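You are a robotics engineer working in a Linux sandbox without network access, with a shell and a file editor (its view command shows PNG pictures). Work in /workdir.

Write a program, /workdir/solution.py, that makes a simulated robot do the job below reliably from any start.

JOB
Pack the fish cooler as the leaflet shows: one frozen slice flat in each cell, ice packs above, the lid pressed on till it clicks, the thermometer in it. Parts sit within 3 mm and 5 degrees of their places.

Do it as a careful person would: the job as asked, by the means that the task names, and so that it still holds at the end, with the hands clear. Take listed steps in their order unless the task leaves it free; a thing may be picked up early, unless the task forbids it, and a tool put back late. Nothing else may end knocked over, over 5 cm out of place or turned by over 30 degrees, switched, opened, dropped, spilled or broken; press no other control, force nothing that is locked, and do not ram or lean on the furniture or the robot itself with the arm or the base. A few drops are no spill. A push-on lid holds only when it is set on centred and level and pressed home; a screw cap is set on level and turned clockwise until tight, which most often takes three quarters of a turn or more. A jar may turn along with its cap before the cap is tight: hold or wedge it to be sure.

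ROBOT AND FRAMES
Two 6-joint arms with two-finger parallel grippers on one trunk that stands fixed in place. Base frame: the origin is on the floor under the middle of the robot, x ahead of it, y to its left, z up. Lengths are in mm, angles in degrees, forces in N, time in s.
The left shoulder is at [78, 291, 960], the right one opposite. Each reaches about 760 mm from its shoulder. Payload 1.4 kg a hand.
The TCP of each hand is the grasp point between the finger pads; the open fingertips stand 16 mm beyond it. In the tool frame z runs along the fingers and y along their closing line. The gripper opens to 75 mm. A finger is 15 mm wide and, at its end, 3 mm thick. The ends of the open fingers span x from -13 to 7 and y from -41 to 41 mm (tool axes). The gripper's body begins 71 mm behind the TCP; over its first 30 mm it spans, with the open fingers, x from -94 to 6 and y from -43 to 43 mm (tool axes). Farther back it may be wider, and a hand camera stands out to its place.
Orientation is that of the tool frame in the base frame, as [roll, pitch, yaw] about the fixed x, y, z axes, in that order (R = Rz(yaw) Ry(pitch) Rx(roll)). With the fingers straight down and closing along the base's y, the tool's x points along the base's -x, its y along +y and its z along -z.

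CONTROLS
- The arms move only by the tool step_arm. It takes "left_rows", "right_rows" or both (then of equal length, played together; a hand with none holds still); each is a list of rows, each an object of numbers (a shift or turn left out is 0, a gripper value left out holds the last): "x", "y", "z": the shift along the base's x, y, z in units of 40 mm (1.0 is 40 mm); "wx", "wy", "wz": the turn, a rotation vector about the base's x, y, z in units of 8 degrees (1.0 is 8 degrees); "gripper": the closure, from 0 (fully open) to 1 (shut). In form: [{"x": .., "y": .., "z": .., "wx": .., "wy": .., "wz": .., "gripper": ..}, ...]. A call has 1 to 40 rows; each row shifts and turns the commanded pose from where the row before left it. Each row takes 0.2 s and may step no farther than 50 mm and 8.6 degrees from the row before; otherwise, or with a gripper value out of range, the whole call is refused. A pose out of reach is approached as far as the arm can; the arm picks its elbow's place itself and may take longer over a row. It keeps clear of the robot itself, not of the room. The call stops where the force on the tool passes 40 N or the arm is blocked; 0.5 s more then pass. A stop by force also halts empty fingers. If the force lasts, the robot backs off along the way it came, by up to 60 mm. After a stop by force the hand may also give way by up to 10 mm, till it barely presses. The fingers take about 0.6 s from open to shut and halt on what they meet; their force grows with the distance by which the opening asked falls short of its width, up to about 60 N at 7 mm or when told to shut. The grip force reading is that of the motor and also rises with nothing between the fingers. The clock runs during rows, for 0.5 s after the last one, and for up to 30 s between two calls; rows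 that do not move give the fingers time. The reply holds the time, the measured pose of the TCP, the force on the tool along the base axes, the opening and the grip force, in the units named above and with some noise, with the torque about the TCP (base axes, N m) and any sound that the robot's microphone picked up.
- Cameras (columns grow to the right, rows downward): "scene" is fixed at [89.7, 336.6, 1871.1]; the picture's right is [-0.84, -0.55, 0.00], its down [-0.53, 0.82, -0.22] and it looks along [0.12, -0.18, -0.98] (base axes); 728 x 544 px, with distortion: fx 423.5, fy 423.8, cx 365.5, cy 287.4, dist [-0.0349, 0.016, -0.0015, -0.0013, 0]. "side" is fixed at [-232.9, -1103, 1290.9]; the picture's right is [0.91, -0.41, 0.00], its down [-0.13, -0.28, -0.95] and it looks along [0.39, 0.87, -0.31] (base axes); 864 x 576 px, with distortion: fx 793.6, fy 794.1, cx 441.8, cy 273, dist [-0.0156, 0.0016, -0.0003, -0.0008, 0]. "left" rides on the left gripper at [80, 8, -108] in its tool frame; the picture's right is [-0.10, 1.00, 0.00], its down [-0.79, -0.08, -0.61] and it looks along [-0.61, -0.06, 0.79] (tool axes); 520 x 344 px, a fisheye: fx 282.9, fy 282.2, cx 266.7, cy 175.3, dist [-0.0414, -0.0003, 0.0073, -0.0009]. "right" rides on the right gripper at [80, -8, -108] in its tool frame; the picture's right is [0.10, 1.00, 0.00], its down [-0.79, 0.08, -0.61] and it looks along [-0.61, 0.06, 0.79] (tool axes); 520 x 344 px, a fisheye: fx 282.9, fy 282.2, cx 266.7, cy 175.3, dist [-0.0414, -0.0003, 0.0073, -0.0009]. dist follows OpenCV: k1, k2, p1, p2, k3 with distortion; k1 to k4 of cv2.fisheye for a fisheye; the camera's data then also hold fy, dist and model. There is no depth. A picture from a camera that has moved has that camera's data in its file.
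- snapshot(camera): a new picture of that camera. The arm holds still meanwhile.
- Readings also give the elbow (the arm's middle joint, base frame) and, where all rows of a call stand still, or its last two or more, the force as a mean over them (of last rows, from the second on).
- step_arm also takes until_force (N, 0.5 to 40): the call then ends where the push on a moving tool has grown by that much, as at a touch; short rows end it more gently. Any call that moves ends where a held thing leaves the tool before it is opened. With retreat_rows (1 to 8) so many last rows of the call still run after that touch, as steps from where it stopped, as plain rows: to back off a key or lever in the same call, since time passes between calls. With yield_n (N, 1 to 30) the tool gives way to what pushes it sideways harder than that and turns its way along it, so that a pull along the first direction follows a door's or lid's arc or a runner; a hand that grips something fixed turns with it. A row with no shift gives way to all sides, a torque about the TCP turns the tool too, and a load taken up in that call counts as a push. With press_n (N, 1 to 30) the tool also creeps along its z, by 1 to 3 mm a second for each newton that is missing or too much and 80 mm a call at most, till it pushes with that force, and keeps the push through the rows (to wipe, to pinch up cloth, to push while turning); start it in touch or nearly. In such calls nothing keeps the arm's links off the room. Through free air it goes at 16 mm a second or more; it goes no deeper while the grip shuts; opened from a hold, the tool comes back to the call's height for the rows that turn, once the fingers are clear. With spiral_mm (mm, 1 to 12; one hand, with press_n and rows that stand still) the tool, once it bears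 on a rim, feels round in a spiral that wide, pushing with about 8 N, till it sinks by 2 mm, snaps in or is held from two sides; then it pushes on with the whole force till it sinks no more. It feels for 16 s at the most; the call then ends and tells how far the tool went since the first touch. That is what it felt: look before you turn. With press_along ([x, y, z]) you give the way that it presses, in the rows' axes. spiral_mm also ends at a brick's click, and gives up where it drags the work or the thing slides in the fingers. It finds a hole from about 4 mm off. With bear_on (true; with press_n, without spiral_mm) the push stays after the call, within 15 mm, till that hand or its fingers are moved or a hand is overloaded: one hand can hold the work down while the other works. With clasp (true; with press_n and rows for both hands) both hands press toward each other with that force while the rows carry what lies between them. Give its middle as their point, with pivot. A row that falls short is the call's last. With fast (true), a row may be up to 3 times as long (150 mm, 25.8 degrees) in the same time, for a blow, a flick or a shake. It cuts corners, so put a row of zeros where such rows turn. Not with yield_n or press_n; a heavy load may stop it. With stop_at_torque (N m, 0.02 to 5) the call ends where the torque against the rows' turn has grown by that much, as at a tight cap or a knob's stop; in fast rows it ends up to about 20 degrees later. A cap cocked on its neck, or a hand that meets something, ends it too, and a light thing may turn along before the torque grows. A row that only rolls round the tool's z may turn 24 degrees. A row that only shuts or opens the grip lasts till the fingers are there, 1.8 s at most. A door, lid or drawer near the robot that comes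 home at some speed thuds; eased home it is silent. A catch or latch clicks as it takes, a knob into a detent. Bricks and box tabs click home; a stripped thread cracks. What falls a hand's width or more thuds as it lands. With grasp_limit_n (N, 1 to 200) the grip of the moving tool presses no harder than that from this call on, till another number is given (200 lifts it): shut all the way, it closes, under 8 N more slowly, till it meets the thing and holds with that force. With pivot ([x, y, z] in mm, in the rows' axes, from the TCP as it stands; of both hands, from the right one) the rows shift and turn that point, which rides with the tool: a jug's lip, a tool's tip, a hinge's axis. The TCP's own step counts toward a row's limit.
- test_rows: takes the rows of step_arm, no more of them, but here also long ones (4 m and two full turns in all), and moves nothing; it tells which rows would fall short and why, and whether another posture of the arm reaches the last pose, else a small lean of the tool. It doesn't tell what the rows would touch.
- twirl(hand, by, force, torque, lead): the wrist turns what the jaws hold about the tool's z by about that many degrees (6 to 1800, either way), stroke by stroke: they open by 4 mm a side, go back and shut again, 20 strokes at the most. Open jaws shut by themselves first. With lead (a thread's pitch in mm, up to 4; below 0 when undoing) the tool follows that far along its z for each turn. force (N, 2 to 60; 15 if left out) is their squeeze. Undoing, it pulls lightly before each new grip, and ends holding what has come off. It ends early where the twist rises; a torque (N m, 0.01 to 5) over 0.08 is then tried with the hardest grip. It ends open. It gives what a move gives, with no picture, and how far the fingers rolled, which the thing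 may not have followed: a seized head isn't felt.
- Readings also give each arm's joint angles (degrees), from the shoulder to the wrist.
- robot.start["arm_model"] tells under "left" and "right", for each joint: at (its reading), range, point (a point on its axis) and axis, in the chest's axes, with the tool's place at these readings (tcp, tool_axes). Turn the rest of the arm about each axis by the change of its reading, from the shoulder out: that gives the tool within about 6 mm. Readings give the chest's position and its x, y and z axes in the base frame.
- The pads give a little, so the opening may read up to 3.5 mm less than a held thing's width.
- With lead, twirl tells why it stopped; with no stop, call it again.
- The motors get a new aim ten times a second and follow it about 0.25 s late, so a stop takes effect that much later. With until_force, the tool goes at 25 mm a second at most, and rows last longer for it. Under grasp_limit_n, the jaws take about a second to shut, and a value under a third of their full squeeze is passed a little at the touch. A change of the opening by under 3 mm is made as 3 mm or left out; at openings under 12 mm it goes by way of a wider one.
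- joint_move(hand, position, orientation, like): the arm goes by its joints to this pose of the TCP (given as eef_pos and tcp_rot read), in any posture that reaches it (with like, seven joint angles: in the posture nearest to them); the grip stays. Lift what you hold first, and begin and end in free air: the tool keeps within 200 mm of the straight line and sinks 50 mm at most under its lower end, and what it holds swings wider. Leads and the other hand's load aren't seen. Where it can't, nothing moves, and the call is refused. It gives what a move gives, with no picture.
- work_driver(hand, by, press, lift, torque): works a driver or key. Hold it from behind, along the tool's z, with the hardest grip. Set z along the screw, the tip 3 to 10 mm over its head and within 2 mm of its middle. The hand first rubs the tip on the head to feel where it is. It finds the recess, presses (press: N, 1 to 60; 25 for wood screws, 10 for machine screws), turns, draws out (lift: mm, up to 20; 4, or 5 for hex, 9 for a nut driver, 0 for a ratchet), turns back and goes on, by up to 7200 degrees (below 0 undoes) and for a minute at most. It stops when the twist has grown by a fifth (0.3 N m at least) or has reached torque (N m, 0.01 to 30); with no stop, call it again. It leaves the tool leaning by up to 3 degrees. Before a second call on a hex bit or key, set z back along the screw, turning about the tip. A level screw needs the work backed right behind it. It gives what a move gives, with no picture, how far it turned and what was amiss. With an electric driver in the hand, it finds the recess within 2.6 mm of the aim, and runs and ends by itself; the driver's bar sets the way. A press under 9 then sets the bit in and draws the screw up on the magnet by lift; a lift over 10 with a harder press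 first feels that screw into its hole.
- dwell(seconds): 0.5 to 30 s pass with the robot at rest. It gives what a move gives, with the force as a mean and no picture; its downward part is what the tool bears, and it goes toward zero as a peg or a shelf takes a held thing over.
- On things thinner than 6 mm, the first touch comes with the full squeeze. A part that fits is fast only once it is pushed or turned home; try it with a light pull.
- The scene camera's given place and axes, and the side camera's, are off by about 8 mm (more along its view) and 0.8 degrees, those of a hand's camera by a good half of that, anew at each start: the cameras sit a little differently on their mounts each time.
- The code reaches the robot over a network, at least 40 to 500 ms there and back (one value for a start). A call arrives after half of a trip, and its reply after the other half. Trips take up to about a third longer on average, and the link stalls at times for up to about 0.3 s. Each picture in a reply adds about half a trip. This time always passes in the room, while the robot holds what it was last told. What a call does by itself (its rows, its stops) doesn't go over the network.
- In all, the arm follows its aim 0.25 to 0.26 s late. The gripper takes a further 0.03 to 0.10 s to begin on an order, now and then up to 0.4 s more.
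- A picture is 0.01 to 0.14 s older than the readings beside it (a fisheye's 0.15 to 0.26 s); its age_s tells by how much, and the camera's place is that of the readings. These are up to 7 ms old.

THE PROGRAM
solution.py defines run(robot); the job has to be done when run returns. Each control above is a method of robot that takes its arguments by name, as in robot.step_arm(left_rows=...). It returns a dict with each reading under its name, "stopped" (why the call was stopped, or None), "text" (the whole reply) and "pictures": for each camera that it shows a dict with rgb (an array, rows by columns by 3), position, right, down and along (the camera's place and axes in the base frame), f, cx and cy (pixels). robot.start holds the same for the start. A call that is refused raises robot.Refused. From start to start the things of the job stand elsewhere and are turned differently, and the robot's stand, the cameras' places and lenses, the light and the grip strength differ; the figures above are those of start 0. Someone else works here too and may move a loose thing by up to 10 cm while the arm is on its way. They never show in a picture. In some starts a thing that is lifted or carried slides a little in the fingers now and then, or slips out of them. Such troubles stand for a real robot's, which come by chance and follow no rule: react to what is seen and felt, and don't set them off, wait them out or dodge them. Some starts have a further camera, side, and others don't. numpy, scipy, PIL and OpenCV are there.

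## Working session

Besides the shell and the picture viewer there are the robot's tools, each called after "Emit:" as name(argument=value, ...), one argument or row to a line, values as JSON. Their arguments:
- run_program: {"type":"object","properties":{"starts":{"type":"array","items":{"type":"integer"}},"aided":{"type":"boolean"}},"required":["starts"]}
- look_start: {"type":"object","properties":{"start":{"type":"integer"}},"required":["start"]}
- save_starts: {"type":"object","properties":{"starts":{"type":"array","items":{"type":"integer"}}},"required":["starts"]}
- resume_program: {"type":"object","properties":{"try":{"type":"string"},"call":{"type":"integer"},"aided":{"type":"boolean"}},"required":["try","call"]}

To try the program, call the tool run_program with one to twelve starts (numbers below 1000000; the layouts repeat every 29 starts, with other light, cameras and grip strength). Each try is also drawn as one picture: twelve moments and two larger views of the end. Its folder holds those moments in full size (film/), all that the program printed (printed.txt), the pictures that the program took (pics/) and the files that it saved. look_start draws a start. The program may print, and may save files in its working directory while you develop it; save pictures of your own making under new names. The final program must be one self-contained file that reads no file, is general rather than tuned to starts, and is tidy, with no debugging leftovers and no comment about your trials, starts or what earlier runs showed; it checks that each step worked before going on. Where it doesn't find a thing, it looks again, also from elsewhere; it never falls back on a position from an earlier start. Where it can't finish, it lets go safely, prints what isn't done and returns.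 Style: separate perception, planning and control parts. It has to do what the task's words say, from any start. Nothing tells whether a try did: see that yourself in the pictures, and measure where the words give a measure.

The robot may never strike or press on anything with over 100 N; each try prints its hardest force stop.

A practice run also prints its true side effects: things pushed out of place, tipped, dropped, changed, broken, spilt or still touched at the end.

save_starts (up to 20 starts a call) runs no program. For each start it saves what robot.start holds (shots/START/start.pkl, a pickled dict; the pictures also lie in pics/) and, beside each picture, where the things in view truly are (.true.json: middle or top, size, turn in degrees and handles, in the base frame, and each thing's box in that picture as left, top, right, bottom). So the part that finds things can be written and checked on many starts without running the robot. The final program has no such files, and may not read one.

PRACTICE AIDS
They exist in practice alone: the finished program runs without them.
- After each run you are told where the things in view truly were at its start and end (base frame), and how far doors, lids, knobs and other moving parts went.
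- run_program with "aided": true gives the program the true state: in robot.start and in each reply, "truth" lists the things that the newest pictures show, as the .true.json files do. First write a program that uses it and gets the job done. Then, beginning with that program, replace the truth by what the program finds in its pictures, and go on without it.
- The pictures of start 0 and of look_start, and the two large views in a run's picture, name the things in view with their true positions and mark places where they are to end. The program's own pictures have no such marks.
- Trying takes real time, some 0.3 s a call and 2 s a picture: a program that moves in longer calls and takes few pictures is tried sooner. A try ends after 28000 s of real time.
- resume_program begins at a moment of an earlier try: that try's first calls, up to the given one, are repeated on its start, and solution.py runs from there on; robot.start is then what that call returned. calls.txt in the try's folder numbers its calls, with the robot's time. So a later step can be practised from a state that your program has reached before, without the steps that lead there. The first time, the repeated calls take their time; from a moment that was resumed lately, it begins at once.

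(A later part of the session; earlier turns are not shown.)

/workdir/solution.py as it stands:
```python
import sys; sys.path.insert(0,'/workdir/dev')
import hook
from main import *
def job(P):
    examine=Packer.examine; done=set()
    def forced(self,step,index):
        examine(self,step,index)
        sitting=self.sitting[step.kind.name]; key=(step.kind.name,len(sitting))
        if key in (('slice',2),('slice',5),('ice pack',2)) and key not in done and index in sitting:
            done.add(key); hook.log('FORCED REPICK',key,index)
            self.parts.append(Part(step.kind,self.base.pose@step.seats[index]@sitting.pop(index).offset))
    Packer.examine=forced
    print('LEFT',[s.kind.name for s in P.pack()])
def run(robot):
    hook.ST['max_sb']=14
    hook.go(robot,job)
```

Emit:
run_program(
  starts=[320,306,314,311,316,324,308,318,326,301],
  aided=true,
)

```text
start 320: the program ran to its end; ended at 645 s after 433 calls; force stops 1, the hardest at 42 N; side effects: none; picture: runs/049_start320/film.png
truly, at the start (base frame, mm): blue cooler base middle [406.0, 290.0, 771.0], turned 172.0 degrees; long divider middle [332.0, 580.0, 756.0], turned -90.0 degrees; cross divider middle [292.0, 625.0, 765.0], turned -90.0 degrees; cross divider middle [252.0, 625.0, 765.0], turned -90.0 degrees; frozen fish slice middle [258.0, 89.0, 753.0], turned -86.0 degrees; frozen fish slice middle [262.0, 13.0, 753.0], turned -4.0 degrees; frozen fish slice middle [246.0, -95.0, 753.0], turned -91.0 degrees; frozen fish slice middle [341.0, 84.0, 753.0], turned -103.0 degrees; frozen fish slice middle [335.0, -8.0, 753.0], turned -89.0 degrees; frozen fish slice middle [330.0, -99.0, 753.0], turned 82.0 degrees; ice pack middle [471.0, 76.0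, 754.0], turned -94.0 degrees; ice pack middle [465.0, -16.0, 754.0], turned -94.0 degrees; ice pack middle [459.0, -108.0, 754.0], turned -94.0 degrees; round thermometer middle [272.0, 490.0, 761.0], turned -90.0 degrees; white cooler lid middle [460.0, 580.0, 762.0], turned -90.0 degrees; right fish tray middle [378.0, -10.0, 745.0], turned -94.0 degrees
truly, at the end (base frame, mm): blue cooler base middle [418.0, 282.0, 771.0], turned 170.0 degrees; long divider middle [418.0, 282.0, 764.0], turned 170.0 degrees; cross divider middle [380.0, 288.0, 773.0], turned -100.0 degrees; cross divider middle [456.0, 276.0, 773.0], turned -100.0 degrees; frozen fish slice middle [258.0, 89.0, 753.0], turned -86.0 degrees; frozen fish slice middle [499.0, 306.0, 761.0], turned -9.0 degrees; frozen fish slice middle [246.0, -95.0, 753.0], turned -91.0 degrees; frozen fish slice middle [341.0, 84.0, 753.0], turned -103.0 degrees; frozen fish slice middle [486.0, 234.0, 761.0], turned -10.0 degrees; frozen fish slice middle [330.0, -99.0, 753.0], turned 82.0 degrees; ice pack middle [471.0, 76.0, 754.0], turned -94.0 degrees; ice pack middle [465.0, -16.0, 754.0], turned -94.0 degrees; ice pack middle [459.0, -108.0, 754.0], turned -94.0 degrees; round thermometer middle [272.0, 490.0, 761.0], turned -90.0 degrees; white cooler lid middle [460.0, 580.0, 762.0], turned -90.0 degrees; left fish tray middle [392.0, 580.0, 752.0], turned -90.0 degrees
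Setback: the left hand does not get to its place.
Setback: the left hand does not get to its place.
Setback: the left hand does not get to its place.
Setback: the left hand does not get to its place.
Setback: the left hand does not get to its place.
Setback: the left hand does not get to its place.
Setback: the left hand does not get to its place.
Setback: the slice is not where it was.
Setback: the left hand was stopped (stopped in row 2 (left hand): the force on the tool passed its limit at 42 N (the readings are from after the stop); the commanded pose is now the measured one).
Setback: the left hand was stopped (stopped in row 3 (left hand): the arm was blocked (hand on something outside); the commanded pose is now the measured one).
LEFT ['slice', 'ice pack', 'lid', 'thermometer']

start 306: the program ran to its end; ended at 1443 s after 999 calls; force stops 2, the hardest at 42 N; side effects: none; picture: runs/049_start306/film.png
truly, at the start (base frame, mm): blue cooler base middle [455.0, 325.0, 771.0], turned -173.0 degrees; long divider middle [363.0, 599.0, 756.0], turned -92.0 degrees; cross divider middle [324.0, 645.0, 765.0], turned -92.0 degrees; cross divider middle [284.0, 646.0, 765.0], turned -92.0 degrees; frozen fish slice middle [294.0, 73.0, 753.0], turned -80.0 degrees; frozen fish slice middle [297.0, -19.0, 753.0], turned -94.0 degrees; frozen fish slice middle [301.0, -111.0, 753.0], turned -85.0 degrees; frozen fish slice middle [377.0, 77.0, 753.0], turned -97.0 degrees; frozen fish slice middle [380.0, -15.0, 753.0], turned -83.0 degrees; frozen fish slice middle [379.0, -128.0, 753.0], turned 91.0 degrees; ice pack middle [507.0, 82.0, 754.0], turned -88.0 degrees; ice pack middle [511.0, -10.0, 754.0], turned -88.0 degrees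; ice pack middle [514.0, -102.0, 754.0], turned -88.0 degrees; round thermometer middle [300.0, 510.0, 761.0], turned -92.0 degrees; white cooler lid middle [491.0, 595.0, 762.0], turned -92.0 degrees; right fish tray middle [424.0, -13.0, 745.0], turned -88.0 degrees
truly, at the end (base frame, mm): blue cooler base middle [435.0, 364.0, 771.0], turned -177.0 degrees; long divider middle [435.0, 364.0, 764.0], turned -177.0 degrees; cross divider middle [363.0, 360.0, 777.0], turned -90.0 degrees; cross divider middle [474.0, 366.0, 773.0], turned -87.0 degrees; frozen fish slice middle [509.0, 332.0, 761.0], turned 3.0 degrees; frozen fish slice middle [433.0, 401.0, 761.0], turned -177.0 degrees; frozen fish slice middle [436.0, 327.0, 761.0], turned 3.0 degrees; frozen fish slice middle [367.0, 325.0, 761.0], turned -172.0 degrees; frozen fish slice middle [361.0, 397.0, 761.0], turned 8.0 degrees; frozen fish slice middle [507.0, 405.0, 761.0], turned -176.0 degrees; ice pack middle [507.0, 82.0, 754.0], turned -88.0 degrees; ice pack middle [511.0, -10.0, 754.0], turned -88.0 degrees; ice pack middle [514.0, -102.0, 754.0], turned -88.0 degrees; round thermometer middle [304.0, 513.0, 761.0], turned -90.0 degrees; white cooler lid middle [492.0, 603.0, 762.0], turned -90.0 degrees; left fish tray middle [424.0, 603.0, 752.0], turned -90.0 degrees
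Setback: the left hand was stopped (stopped in row 2 (left hand): the force on the tool passed its limit at 42 N (the readings are from after the stop); the commanded pose is now the measured one).
Setback: the left hand was stopped (stopped in row 3 (left hand): the force on the tool passed its limit at 42 N (the readings are from after the stop); the commanded pose is now the measured one).
Setback: the left hand does not get to its place.
Setback: the slice does not lie as expected.
Setback: the fingers do not come down beside the slice.
Setback: the left hand was stopped (far off its course).
Setback: the slice does not go down into its place.
Setback: the slice is not where it was.
Setback: the slice does not go down into its place.
Setback: the slice does not go down into its place.
Setback: the slice does not go down into its place.
Setback: the slice does not go down into its place.
Setback: the left hand was stopped (out of reach).
Setback: the fingers do not come down beside the slice.
ABORTED after too many setbacks

start 314: the program ran to its end; ended at 2226 s after 1693 calls; force stops 1, the hardest at 42 N; side effects: ice pack is still touched; picture: runs/049_start314/film.png
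truly, at the start (base frame, mm): blue cooler base middle [523.0, 186.0, 771.0], turned -5.0 degrees; long divider middle [417.0, 470.0, 756.0], turned -90.0 degrees; cross divider middle [376.0, 515.0, 765.0], turned -90.0 degrees; cross divider middle [336.0, 514.0, 765.0], turned -90.0 degrees; frozen fish slice middle [352.0, -1.0, 753.0], turned -82.0 degrees; frozen fish slice middle [352.0, -93.0, 753.0], turned -96.0 degrees; frozen fish slice middle [357.0, -170.0, 753.0], turned -176.0 degrees; frozen fish slice middle [434.0, 0.0, 753.0], turned -99.0 degrees; frozen fish slice middle [435.0, -92.0, 753.0], turned -85.0 degrees; frozen fish slice middle [436.0, -184.0, 753.0], turned 86.0 degrees; ice pack middle [565.0, 1.0, 754.0], turned -90.0 degrees; ice pack middle [565.0, -91.0, 754.0], turned -90.0 degrees; ice pack middle [566.0, -183.0, 754.0], turned -90.0 degrees; round thermometer middle [357.0, 380.0, 761.0], turned -90.0 degrees; white cooler lid middle [545.0, 470.0, 762.0], turned -90.0 degrees; left fish tray middle [477.0, 470.0, 752.0], turned -90.0 degrees
truly, at the end (base frame, mm): blue cooler base middle [416.0, 185.0, 771.0], turned -8.0 degrees; long divider middle [416.0, 185.0, 764.0], turned 172.0 degrees; cross divider middle [360.0, 194.0, 788.0], turned -112.0 degrees; cross divider middle [454.0, 180.0, 773.0], turned -98.0 degrees; frozen fish slice middle [422.0, 223.0, 761.0], turned -8.0 degrees; frozen fish slice middle [346.0, 233.0, 761.0], turned -8.0 degrees; frozen fish slice middle [486.0, 137.0, 761.0], turned 172.0 degrees; frozen fish slice middle [411.0, 147.0, 761.0], turned 173.0 degrees; frozen fish slice middle [332.0, 157.0, 761.0], turned -6.0 degrees; frozen fish slice middle [497.0, 211.0, 761.0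], turned -8.0 degrees; ice pack middle [491.0, 173.0, 786.0], turned 172.0 degrees; ice pack middle [565.0, -86.0, 797.0], turned -89.0 degrees; ice pack middle [416.0, 184.0, 786.0], turned -8.0 degrees; round thermometer middle [357.0, 379.0, 761.0], turned -90.0 degrees; white cooler lid middle [545.0, 470.0, 762.0], turned -90.0 degrees; right fish tray middle [479.0, -92.0, 745.0], turned -90.0 degrees
Setback: the fingers do not come down beside the slice.
Setback: the left hand was stopped (stopped in row 2 (left hand): the force on the tool passed its limit at 42 N (the readings are from after the stop); the commanded pose is now the measured one).
Setback: the left hand does not get to its place.
Setback: the ice pack catches on the rim.
Setback: the ice pack catches on the rim.
Setback: the ice pack catches on the rim.
Setback: the ice pack is held up above its place.
Setback: the fingers do not come down beside the ice pack.
Setback: the ice pack catches on the rim.
Setback: the ice pack is not seen in the fingers.
Setback: the ice pack is not seen in the fingers.
Setback: the ice pack is not seen in the fingers.
Setback: the ice pack catches on the rim.
Setback: the ice pack catches on the rim.
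ABORTED after too many setbacks

start 311: the program ran to its end; ended at 712 s after 523 calls; force stops 0; side effects: none; picture: runs/049_start311/film.png
truly, at the start (base frame, mm): blue cooler base middle [569.0, 308.0, 771.0], turned -94.0 degrees; long divider middle [471.0, 606.0, 756.0], turned -88.0 degrees; cross divider middle [429.0, 649.0, 765.0], turned -88.0 degrees; cross divider middle [389.0, 648.0, 765.0], turned -88.0 degrees; frozen fish slice middle [402.0, 79.0, 753.0], turned -84.0 degrees; frozen fish slice middle [398.0, -13.0, 753.0], turned -98.0 degrees; frozen fish slice middle [395.0, -105.0, 753.0], turned -89.0 degrees; frozen fish slice middle [484.0, 76.0, 753.0], turned -101.0 degrees; frozen fish slice middle [481.0, -16.0, 753.0], turned -87.0 degrees; frozen fish slice middle [479.0, -107.0, 753.0], turned 84.0 degrees; ice pack middle [615.0, 72.0, 754.0], turned -92.0 degrees; ice pack middle [611.0, -20.0, 754.0], turned -92.0 degrees; ice pack middle [608.0, -112.0, 754.0], turned -92.0 degrees; round thermometer middle [415.0, 514.0, 761.0], turned -88.0 degrees; white cooler lid middle [599.0, 612.0, 762.0], turned -88.0 degrees
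truly, at the end (base frame, mm): blue cooler base middle [495.0, 306.0, 771.0], turned -93.0 degrees; long divider middle [495.0, 306.0, 764.0], turned -93.0 degrees; cross divider middle [498.0, 344.0, 773.0], turned 177.0 degrees; cross divider middle [492.0, 267.0, 773.0], turned 177.0 degrees; frozen fish slice middle [462.0, 307.0, 761.0], turned -103.0 degrees; frozen fish slice middle [456.0, 237.0, 761.0], turned -99.0 degrees; frozen fish slice middle [395.0, -105.0, 753.0], turned -89.0 degrees; frozen fish slice middle [484.0, 76.0, 753.0], turned -101.0 degrees; frozen fish slice middle [481.0, -16.0, 753.0], turned -87.0 degrees; frozen fish slice middle [479.0, -107.0, 753.0], turned 84.0 degrees; ice pack middle [615.0, 72.0, 754.0], turned -92.0 degrees; ice pack middle [611.0, -20.0, 754.0], turned -92.0 degrees; ice pack middle [608.0, -112.0, 754.0], turned -92.0 degrees; round thermometer middle [415.0, 514.0, 761.0], turned -88.0 degrees; white cooler lid middle [599.0, 612.0, 762.0], turned -88.0 degrees; left fish tray middle [531.0, 609.0, 752.0], turned -88.0 degrees
Setback: the cross divider does not go down into its place.
Setback: the fingers do not come down beside the slice.
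Setback: the slice is not under the hand.
Setback: the slice is not where it was.
Setback: the slice is not where it was.
Setback: the slice is not where it was.
Setback: the slice is not under the hand.
Setback: the left hand does not get to its place.
Setback: the fingers do not come down beside the slice.
Setback: the slice is not where it was.
Setback: the fingers do not come down beside the slice.
LEFT ['slice', 'ice pack', 'lid', 'thermometer']

start 316: the program ran to its end; ended at 795 s after 573 calls; force stops 0; side effects: none; picture: runs/049_start316/film.png
truly, at the start (base frame, mm): blue cooler base middle [576.0, 71.0, 771.0], turned -88.0 degrees; long divider middle [471.0, 376.0, 756.0], turned -86.0 degrees; cross divider middle [428.0, 418.0, 765.0], turned -86.0 degrees; cross divider middle [388.0, 416.0, 765.0], turned -86.0 degrees; frozen fish slice middle [406.0, -130.0, 753.0], turned -84.0 degrees; frozen fish slice middle [403.0, -222.0, 753.0], turned -98.0 degrees; frozen fish slice middle [399.0, -314.0, 753.0], turned -89.0 degrees; frozen fish slice middle [489.0, -133.0, 753.0], turned -101.0 degrees; frozen fish slice middle [486.0, -225.0, 753.0], turned -87.0 degrees; frozen fish slice middle [483.0, -316.0, 753.0], turned 84.0 degrees; ice pack middle [619.0, -137.0, 754.0], turned -92.0 degrees; ice pack middle [616.0, -229.0, 754.0], turned -92.0 degrees; ice pack middle [613.0, -321.0, 754.0], turned -92.0 degrees; round thermometer middle [417.0, 282.0, 761.0], turned -86.0 degrees; white cooler lid middle [599.0, 384.0, 762.0], turned -86.0 degrees; right fish tray middle [529.0, -226.0, 745.0], turned -92.0 degrees
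truly, at the end (base frame, mm): blue cooler base middle [503.0, 63.0, 771.0], turned -87.0 degrees; long divider middle [503.0, 63.0, 764.0], turned -87.0 degrees; cross divider middle [500.0, 101.0, 773.0], turned -177.0 degrees; cross divider middle [505.0, 24.0, 773.0], turned -177.0 degrees; frozen fish slice middle [467.0, 61.0, 761.0], turned -86.0 degrees; frozen fish slice middle [403.0, -222.0, 753.0], turned -98.0 degrees; frozen fish slice middle [471.0, -15.0, 761.0], turned -86.0 degrees; frozen fish slice middle [489.0, -133.0, 753.0], turned -101.0 degrees; frozen fish slice middle [480.0, -226.0, 753.0], turned -83.0 degrees; frozen fish slice middle [483.0, -316.0, 753.0], turned 84.0 degrees; ice pack middle [619.0, -137.0, 754.0], turned -92.0 degrees; ice pack middle [616.0, -229.0, 754.0], turned -92.0 degrees; ice pack middle [613.0, -321.0, 754.0], turned -92.0 degrees; round thermometer middle [415.0, 282.0, 761.0], turned -86.0 degrees; white cooler lid middle [596.0, 384.0, 762.0], turned -86.0 degrees; left fish tray middle [528.0, 380.0, 752.0], turned -86.0 degrees
Setback: the right hand was stopped (stopped in row 9 (right hand): the held thing left the tool; the commanded pose is now the measured one).
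Setback: the slice is not under the hand.
Setback: the left hand does not get to its place.
Setback: the left hand does not get to its place.
Setback: the left hand does not get to its place.
Setback: the slice is not where it was.
Setback: the slice is not where it was.
Setback: the slice is not where it was.
Setback: the slice is not where it was.
Setback: the slice is not under the hand.
Setback: the left hand does not get to its place.
LEFT ['slice', 'ice pack', 'lid', 'thermometer']

start 324: the program ran to its end; ended at 722 s after 465 calls; force stops 0; side effects: none; picture: runs/049_start324/film.png
truly, at the start (base frame, mm): blue cooler base middle [595.0, 130.0, 771.0], turned -92.0 degrees; long divider middle [475.0, 431.0, 756.0], turned -88.0 degrees; cross divider middle [434.0, 475.0, 765.0], turned -88.0 degrees; cross divider middle [394.0, 474.0, 765.0], turned -88.0 degrees; frozen fish slice middle [403.0, -93.0, 753.0], turned -82.0 degrees; frozen fish slice middle [404.0, -185.0, 753.0], turned -96.0 degrees; frozen fish slice middle [390.0, -293.0, 753.0], turned 150.0 degrees; frozen fish slice middle [486.0, -92.0, 753.0], turned -99.0 degrees; frozen fish slice middle [487.0, -184.0, 753.0], turned -85.0 degrees; frozen fish slice middle [489.0, -276.0, 753.0], turned 86.0 degrees; ice pack middle [617.0, -91.0, 754.0], turned -90.0 degrees; ice pack middle [618.0, -183.0, 754.0], turned -90.0 degrees; ice pack middle [618.0, -275.0, 754.0], turned -90.0 degrees; round thermometer middle [418.0, 339.0, 761.0], turned -88.0 degrees; white cooler lid middle [603.0, 435.0, 762.0], turned -88.0 degrees
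truly, at the end (base frame, mm): blue cooler base middle [520.0, 136.0, 771.0], turned -92.0 degrees; long divider middle [520.0, 136.0, 764.0], turned -92.0 degrees; cross divider middle [522.0, 174.0, 773.0], turned 178.0 degrees; cross divider middle [519.0, 97.0, 773.0], turned 178.0 degrees; frozen fish slice middle [559.0, 134.0, 761.0], turned -93.0 degrees; frozen fish slice middle [404.0, -185.0, 753.0], turned -96.0 degrees; frozen fish slice middle [390.0, -293.0, 753.0], turned 150.0 degrees; frozen fish slice middle [486.0, -92.0, 753.0], turned -99.0 degrees; frozen fish slice middle [487.0, -184.0, 753.0], turned -85.0 degrees; frozen fish slice middle [478.0, 62.0, 761.0], turned 88.0 degrees; ice pack middle [617.0, -91.0, 754.0], turned -90.0 degrees; ice pack middle [618.0, -183.0, 754.0], turned -90.0 degrees; ice pack middle [618.0, -275.0, 754.0], turned -90.0 degrees; round thermometer middle [417.0, 339.0, 761.0], turned -88.0 degrees; white cooler lid middle [602.0, 435.0, 762.0], turned -88.0 degrees; left fish tray middle [534.0, 433.0, 752.0], turned -88.0 degrees
Setback: the left hand was stopped (stopped in row 6 (left hand): the held thing left the tool; the commanded pose is now the measured one).
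Setback: the left hand was stopped (stopped in row 2 (left hand): the arm was blocked (hand on something outside); the commanded pose is now the measured one).
Setback: the slice is not where it was.
Setback: the slice is not where it was.
Setback: the slice is not where it was.
Setback: the slice is not where it was.
Setback: the slice is not where it was.
Setback: the slice is not where it was.
Setback: the slice is not under the hand.
Setback: the slice is not where it was.
Setback: the slice is not where it was.
LEFT ['slice', 'ice pack', 'lid', 'thermometer']

start 308: the program ran to its end; ended at 702 s after 453 calls; force stops 0; side effects: none; picture: runs/049_start308/film.png
truly, at the start (base frame, mm): blue cooler base middle [565.0, 230.0, 771.0], turned -90.0 degrees; long divider middle [471.0, 530.0, 756.0], turned -87.0 degrees; cross divider middle [429.0, 572.0, 765.0], turned -87.0 degrees; cross divider middle [389.0, 570.0, 765.0], turned -87.0 degrees; frozen fish slice middle [404.0, 16.0, 753.0], turned -82.0 degrees; frozen fish slice middle [404.0, -76.0, 753.0], turned -96.0 degrees; frozen fish slice middle [404.0, -168.0, 753.0], turned -87.0 degrees; frozen fish slice middle [487.0, 16.0, 753.0], turned -99.0 degrees; frozen fish slice middle [487.0, -76.0, 753.0], turned -85.0 degrees; frozen fish slice middle [488.0, -167.0, 753.0], turned 86.0 degrees; ice pack middle [617.0, 16.0, 754.0], turned -90.0 degrees; ice pack middle [617.0, -76.0, 754.0], turned -90.0 degrees; ice pack middle [617.0, -168.0, 754.0], turned -90.0 degrees; round thermometer middle [416.0, 436.0, 761.0], turned -87.0 degrees; white cooler lid middle [599.0, 537.0, 762.0], turned -87.0 degrees; left fish tray middle [531.0, 533.0, 752.0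], turned -87.0 degrees
truly, at the end (base frame, mm): blue cooler base middle [548.0, 230.0, 771.0], turned -90.0 degrees; long divider middle [548.0, 230.0, 764.0], turned -90.0 degrees; cross divider middle [549.0, 269.0, 773.0], turned -180.0 degrees; cross divider middle [549.0, 191.0, 773.0], turned -180.0 degrees; frozen fish slice middle [511.0, 155.0, 761.0], turned -90.0 degrees; frozen fish slice middle [510.0, 231.0, 761.0], turned -91.0 degrees; frozen fish slice middle [404.0, -168.0, 753.0], turned -87.0 degrees; frozen fish slice middle [487.0, 16.0, 753.0], turned -99.0 degrees; frozen fish slice middle [487.0, -76.0, 753.0], turned -85.0 degrees; frozen fish slice middle [488.0, -167.0, 753.0], turned 86.0 degrees; ice pack middle [617.0, 16.0, 754.0], turned -90.0 degrees; ice pack middle [617.0, -76.0, 754.0], turned -90.0 degrees; ice pack middle [617.0, -168.0, 754.0], turned -90.0 degrees; round thermometer middle [415.0, 436.0, 761.0], turned -87.0 degrees; white cooler lid middle [598.0, 537.0, 762.0], turned -87.0 degrees; left fish tray middle [530.0, 533.0, 752.0], turned -87.0 degrees
Setback: the slice is not under the hand.
Setback: the slice is not where it was.
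Setback: the slice is not where it was.
Setback: the left hand does not get to its place.
Setback: the slice is not where it was.
Setback: the left hand does not get to its place.
Setback: the slice is not where it was.
Setback: the slice is not where it was.
Setback: the left hand does not get to its place.
Setback: the slice is not where it was.
LEFT ['slice', 'ice pack', 'lid', 'thermometer']

start 318: the program ran to its end; ended at 814 s after 555 calls; force stops 3, the hardest at 45 N; side effects: none; picture: runs/049_start318/film.png
truly, at the start (base frame, mm): blue cooler base middle [372.0, 135.0, 771.0], turned -86.0 degrees; long divider middle [273.0, 463.0, 756.0], turned -90.0 degrees; cross divider middle [233.0, 508.0, 765.0], turned -90.0 degrees; cross divider middle [193.0, 508.0, 765.0], turned -90.0 degrees; frozen fish slice middle [194.0, -109.0, 753.0], turned -79.0 degrees; frozen fish slice middle [198.0, -201.0, 753.0], turned -93.0 degrees; frozen fish slice middle [211.0, -276.0, 753.0], turned -167.0 degrees; frozen fish slice middle [277.0, -105.0, 753.0], turned -96.0 degrees; frozen fish slice middle [281.0, -197.0, 753.0], turned -82.0 degrees; frozen fish slice middle [286.0, -289.0, 753.0], turned 89.0 degrees; ice pack middle [407.0, -99.0, 754.0], turned -87.0 degrees; ice pack middle [411.0, -191.0, 754.0], turned -87.0 degrees; ice pack middle [416.0, -283.0, 754.0], turned -87.0 degrees; round thermometer middle [213.0, 373.0, 761.0], turned -90.0 degrees; white cooler lid middle [401.0, 463.0, 762.0], turned -90.0 degrees; left fish tray middle [333.0, 463.0, 752.0], turned -90.0 degrees
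truly, at the end (base frame, mm): blue cooler base middle [342.0, 149.0, 771.0], turned -83.0 degrees; long divider middle [341.0, 149.0, 764.0], turned 97.0 degrees; cross divider middle [353.0, 54.0, 791.0], turned -152.0 degrees; cross divider middle [346.0, 110.0, 773.0], turned -173.0 degrees; frozen fish slice middle [313.0, 65.0, 761.0], turned -74.0 degrees; frozen fish slice middle [198.0, -201.0, 753.0], turned -93.0 degrees; frozen fish slice middle [211.0, -276.0, 753.0], turned -167.0 degrees; frozen fish slice middle [310.0, 132.0, 761.0], turned -83.0 degrees; frozen fish slice middle [281.0, -197.0, 753.0], turned -82.0 degrees; frozen fish slice middle [286.0, -289.0, 753.0], turned 89.0 degrees; ice pack middle [407.0, -99.0, 754.0], turned -87.0 degrees; ice pack middle [411.0, -191.0, 754.0], turned -87.0 degrees; ice pack middle [416.0, -283.0, 754.0], turned -87.0 degrees; round thermometer middle [213.0, 373.0, 761.0], turned -90.0 degrees; white cooler lid middle [401.0, 463.0, 762.0], turned -90.0 degrees; left fish tray middle [333.0, 463.0, 752.0], turned -90.0 degrees
Setback: the left hand was stopped (stopped in row 2 (left hand): the force on the tool passed its limit at 45 N (the readings are from after the stop); the commanded pose is now the measured one).
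Setback: the left hand was stopped (stopped in row 2 (left hand): the force on the tool passed its limit at 44 N (the readings are from after the stop); the commanded pose is now the measured one).
Setback: the left hand was stopped (stopped in row 2 (left hand): the force on the tool passed its limit at 42 N (the readings are from after the stop); the commanded pose is now the measured one).
Setback: the slice does not lie as expected.
Setback: the slice does not go down into its place.
Setback: the slice is not where it was.
Setback: the slice is not where it was.
Setback: the slice is not where it was.
Setback: the slice is not where it was.
Setback: the slice is not where it was.
Setback: the slice is not where it was.
Setback: the slice is not where it was.
Setback: the slice is not where it was.
Setback: the slice is not where it was.
ABORTED after too many setbacks

start 326: the program ran to its end; ended at 693 s after 469 calls; force stops 2, the hardest at 40 N; side effects: none; picture: runs/049_start326/film.png
truly, at the start (base frame, mm): blue cooler base middle [466.0, 123.0, 771.0], turned -80.0 degrees; long divider middle [377.0, 429.0, 756.0], turned -90.0 degrees; cross divider middle [338.0, 475.0, 765.0], turned -90.0 degrees; cross divider middle [298.0, 475.0, 765.0], turned -90.0 degrees; frozen fish slice middle [307.0, -93.0, 753.0], turned -85.0 degrees; frozen fish slice middle [288.0, -189.0, 753.0], turned 178.0 degrees; frozen fish slice middle [298.0, -277.0, 753.0], turned -90.0 degrees; frozen fish slice middle [390.0, -97.0, 753.0], turned -102.0 degrees; frozen fish slice middle [386.0, -189.0, 753.0], turned -88.0 degrees; frozen fish slice middle [382.0, -280.0, 753.0], turned 83.0 degrees; ice pack middle [520.0,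 -103.0, 754.0], turned -93.0 degrees; ice pack middle [516.0, -195.0, 754.0], turned -93.0 degrees; ice pack middle [511.0, -287.0, 754.0], turned -93.0 degrees; round thermometer middle [317.0, 340.0, 761.0], turned -90.0 degrees; white cooler lid middle [505.0, 429.0, 762.0], turned -90.0 degrees; right fish tray middle [429.0, -191.0, 745.0], turned -93.0 degrees
truly, at the end (base frame, mm): blue cooler base middle [565.0, 117.0, 771.0], turned -90.0 degrees; long divider middle [564.0, 117.0, 764.0], turned 90.0 degrees; cross divider middle [564.0, 79.0, 773.0], turned -180.0 degrees; cross divider middle [564.0, 156.0, 773.0], turned -180.0 degrees; frozen fish slice middle [603.0, 117.0, 761.0], turned -90.0 degrees; frozen fish slice middle [288.0, -189.0, 753.0], turned 178.0 degrees; frozen fish slice middle [298.0, -277.0, 753.0], turned -90.0 degrees; frozen fish slice middle [603.0, 193.0, 761.0], turned -89.0 degrees; frozen fish slice middle [386.0, -189.0, 753.0], turned -88.0 degrees; frozen fish slice middle [382.0, -280.0, 753.0], turned 83.0 degrees; ice pack middle [520.0, -103.0, 754.0], turned -93.0 degrees; ice pack middle [516.0, -195.0, 754.0], turned -93.0 degrees; ice pack middle [511.0, -287.0, 754.0], turned -93.0 degrees; round thermometer middle [317.0, 340.0, 761.0], turned -90.0 degrees; white cooler lid middle [505.0, 429.0, 762.0], turned -90.0 degrees; left fish tray middle [437.0, 429.0, 752.0], turned -90.0 degrees
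Setback: the left hand does not get to its place.
Setback: the left hand does not get to its place.
Setback: the slice does not lie as expected.
Setback: the slice is not under the hand.
Setback: the left hand does not get to its place.
Setback: the left hand was stopped (stopped in row 3 (left hand): the force on the tool passed its limit at 40 N (the readings are from after the stop); the commanded pose is now the measured one).
Setback: the left hand was stopped (stopped in row 3 (left hand): the force on the tool passed its limit at 40 N (the readings are from after the stop); the commanded pose is now the measured one).
Setback: the left hand was stopped (stopped in row 3 (left hand): the arm was blocked (hand on something outside); the commanded pose is now the measured one).
Setback: the slice does not lie as expected.
Setback: the left hand does not get to its place.
LEFT ['slice', 'ice pack', 'lid', 'thermometer']

start 301: the program ran to its end; ended at 1095 s after 741 calls; force stops 1, the hardest at 40 N; side effects: none; picture: runs/049_start301/film.png
truly, at the start (base frame, mm): blue cooler base middle [470.0, 226.0, 771.0], turned -92.0 degrees; long divider middle [371.0, 529.0, 756.0], turned -91.0 degrees; cross divider middle [331.0, 575.0, 765.0], turned -91.0 degrees; cross divider middle [291.0, 575.0, 765.0], turned -91.0 degrees; frozen fish slice middle [310.0, 20.0, 753.0], turned -83.0 degrees; frozen fish slice middle [308.0, -71.0, 753.0], turned -97.0 degrees; frozen fish slice middle [306.0, -163.0, 753.0], turned -88.0 degrees; frozen fish slice middle [393.0, 19.0, 753.0], turned -100.0 degrees; frozen fish slice middle [391.0, -73.0, 753.0], turned -86.0 degrees; frozen fish slice middle [390.0, -164.0, 753.0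], turned 85.0 degrees; ice pack middle [523.0, 17.0, 754.0], turned -91.0 degrees; ice pack middle [521.0, -75.0, 754.0], turned -91.0 degrees; ice pack middle [520.0, -167.0, 754.0], turned -91.0 degrees; round thermometer middle [309.0, 440.0, 761.0], turned -91.0 degrees; white cooler lid middle [499.0, 527.0, 762.0], turned -91.0 degrees; left fish tray middle [431.0, 528.0, 752.0], turned -91.0 degrees
truly, at the end (base frame, mm): blue cooler base middle [432.0, 238.0, 771.0], turned -89.0 degrees; long divider middle [432.0, 238.0, 764.0], turned -89.0 degrees; cross divider middle [427.0, 238.0, 788.0], turned 167.0 degrees; cross divider middle [432.0, 199.0, 773.0], turned -180.0 degrees; frozen fish slice middle [471.0, 237.0, 761.0], turned -90.0 degrees; frozen fish slice middle [473.0, 160.0, 761.0], turned -89.0 degrees; frozen fish slice middle [394.0, 245.0, 761.0], turned 91.0 degrees; frozen fish slice middle [400.0, 158.0, 761.0], turned -91.0 degrees; frozen fish slice middle [470.0, 309.0, 761.0], turned -88.0 degrees; frozen fish slice middle [390.0, -164.0, 753.0], turned 85.0 degrees; ice pack middle [523.0, 17.0, 754.0], turned -91.0 degrees; ice pack middle [521.0, -75.0, 754.0], turned -91.0 degrees; ice pack middle [520.0, -167.0, 754.0], turned -91.0 degrees; round thermometer middle [309.0, 440.0, 761.0], turned -91.0 degrees; white cooler lid middle [498.0, 527.0, 762.0], turned -91.0 degrees; left fish tray middle [430.0, 528.0, 752.0], turned -91.0 degrees
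Setback: the fingers do not come down beside the slice.
Setback: the slice is not where it was.
Setback: the left hand was stopped (stopped in row 2 (left hand): the force on the tool passed its limit at 40 N (the readings are from after the stop); the commanded pose is now the measured one).
Setback: the left hand was stopped (far off its course).
Setback: the slice does not lie as expected.
Setback: the slice is not where it was.
Setback: the slice is not where it was.
Setback: the slice is not where it was.
Setback: the slice is not where it was.
Setback: the slice is not where it was.
Setback: the slice is not where it was.
Setback: the slice is not where it was.
Setback: the slice is not where it was.
Setback: the slice is not where it was.
ABORTED after too many setbacks
```

```bash
cd /workdir; wc -l dev/src/*.py dev/main.py /tmp/main_044.py; cp /tmp/main_044.py /workdir/solution.py; diff /tmp/main_044.py dev/main.py
```

```text
   108 dev/src/a_head.py
   612 dev/src/b_perc.py
   207 dev/src/c_kin.py
   224 dev/src/d_plan.py
   777 dev/src/e_ctrl.py
  1928 dev/main.py
  1907 /tmp/main_044.py
  5763 total
639a640,646
> def legible(view, part):
>     """The share of a part's outlines that could be made out in a view, with the part where it is thought to be."""
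>     eye = (inverse(part.pose) @ view.pose)[:3, 3]
>     return np.concatenate([outline.trusted(eye) & view.is_clear(view.pixels(apply(part.pose, outline.top)))
>                            for outline in part.kind.outlines if outline.vital]).mean()
> 
> 
998a1006,1010
> def backs_to_wall(kind, tool):
>     """Whether the fingers' slanted backs face the wall of a slice's cell, given the tool in the base's frame."""
>     return kind is SLICE and tool[1, 0] * tool[1, 3] < 0
> 
> 
1000,1002c1012,1013
<     """Whether the fingers' slanted backs and fronts keep off the cooler's rim at that seat."""
<     backs_to_wall = kind is SLICE and (seat @ grasp.tool)[1, 0] * seat[1, 3] < 0
<     return grasp.fits_cooler and (grasp.tilt >= 10 or not backs_to_wall)
---
>     """Whether the fingers' backs and fronts keep off the cooler's rim at that seat."""
>     return grasp.fits_cooler and (grasp.tilt >= 10 or not backs_to_wall(kind, seat @ grasp.tool))
1014a1026,1032
> def touch_for(model, kind, base, seat):
>     """The easiest tool pose, in a seated part's frame, with the fingertips on its top and clear of the rim."""
>     touches = [(tilt, tool_at(0, 0, kind.size[2], yaw, tilt)) for yaw in (0, 180) for tilt in (0, 8, 15, 22, 30)]
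>     return min((touch for tilt, touch in touches if tilt >= 15 or not backs_to_wall(kind, seat @ touch)),
>                key=lambda touch: strain(model, base @ seat @ touch) + 3 * touch[2, 2])
> 
> 
1192,1194c1210,1215
<     def wants_sliding(self, kind):
<         allowed = SNUG + .04 * self.slides + .1 * (kind is ICE)
<         return kind in (SLICE, ICE) and self.slides < 8 and allowed < misfit(kind, self.offset) < math.inf
---
>     def fits(self, kind):
>         allowed = SNUG + .04 * self.slides + .1 * (kind is ICE) if kind in (SLICE, ICE) else 1
>         return misfit(kind, self.offset) <= allowed
> 
>     def can_slide(self, kind):
>         return kind in (SLICE, ICE) and self.slides < 8 and lies_flat(self.offset)
1641c1662
<             if step.kind is not LID and not sharpen(view, self.base):
---
>             if step.kind is not LID and not sharpen(view, self.base) and legible(view, self.base) > .22:
1812,1813c1833
<         touches = [tool_at(0, 0, step.kind.size[2], yaw, tilt) for yaw in (0, 180) for tilt in (0, 10, 20, 30)]
<         touch = min(touches, key=lambda touch: strain(arm.model, goal @ touch) + 3 * touch[2, 2])
---
>         touch = touch_for(arm.model, step.kind, self.base.pose, step.seats[index])
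1858c1878,1880
<             if sitter.wants_sliding(step.kind):
---
>             if sitter.fits(step.kind):
>                 continue
>             if sitter.can_slide(step.kind):
1861,1862c1883
<             if misfit(step.kind, sitter.offset) > 1:
<                 self.parts.append(Part(step.kind, self.base.pose @ step.seats[index] @ sitting.pop(index).offset))
---
>             self.parts.append(Part(step.kind, self.base.pose @ step.seats[index] @ sitting.pop(index).offset))
```

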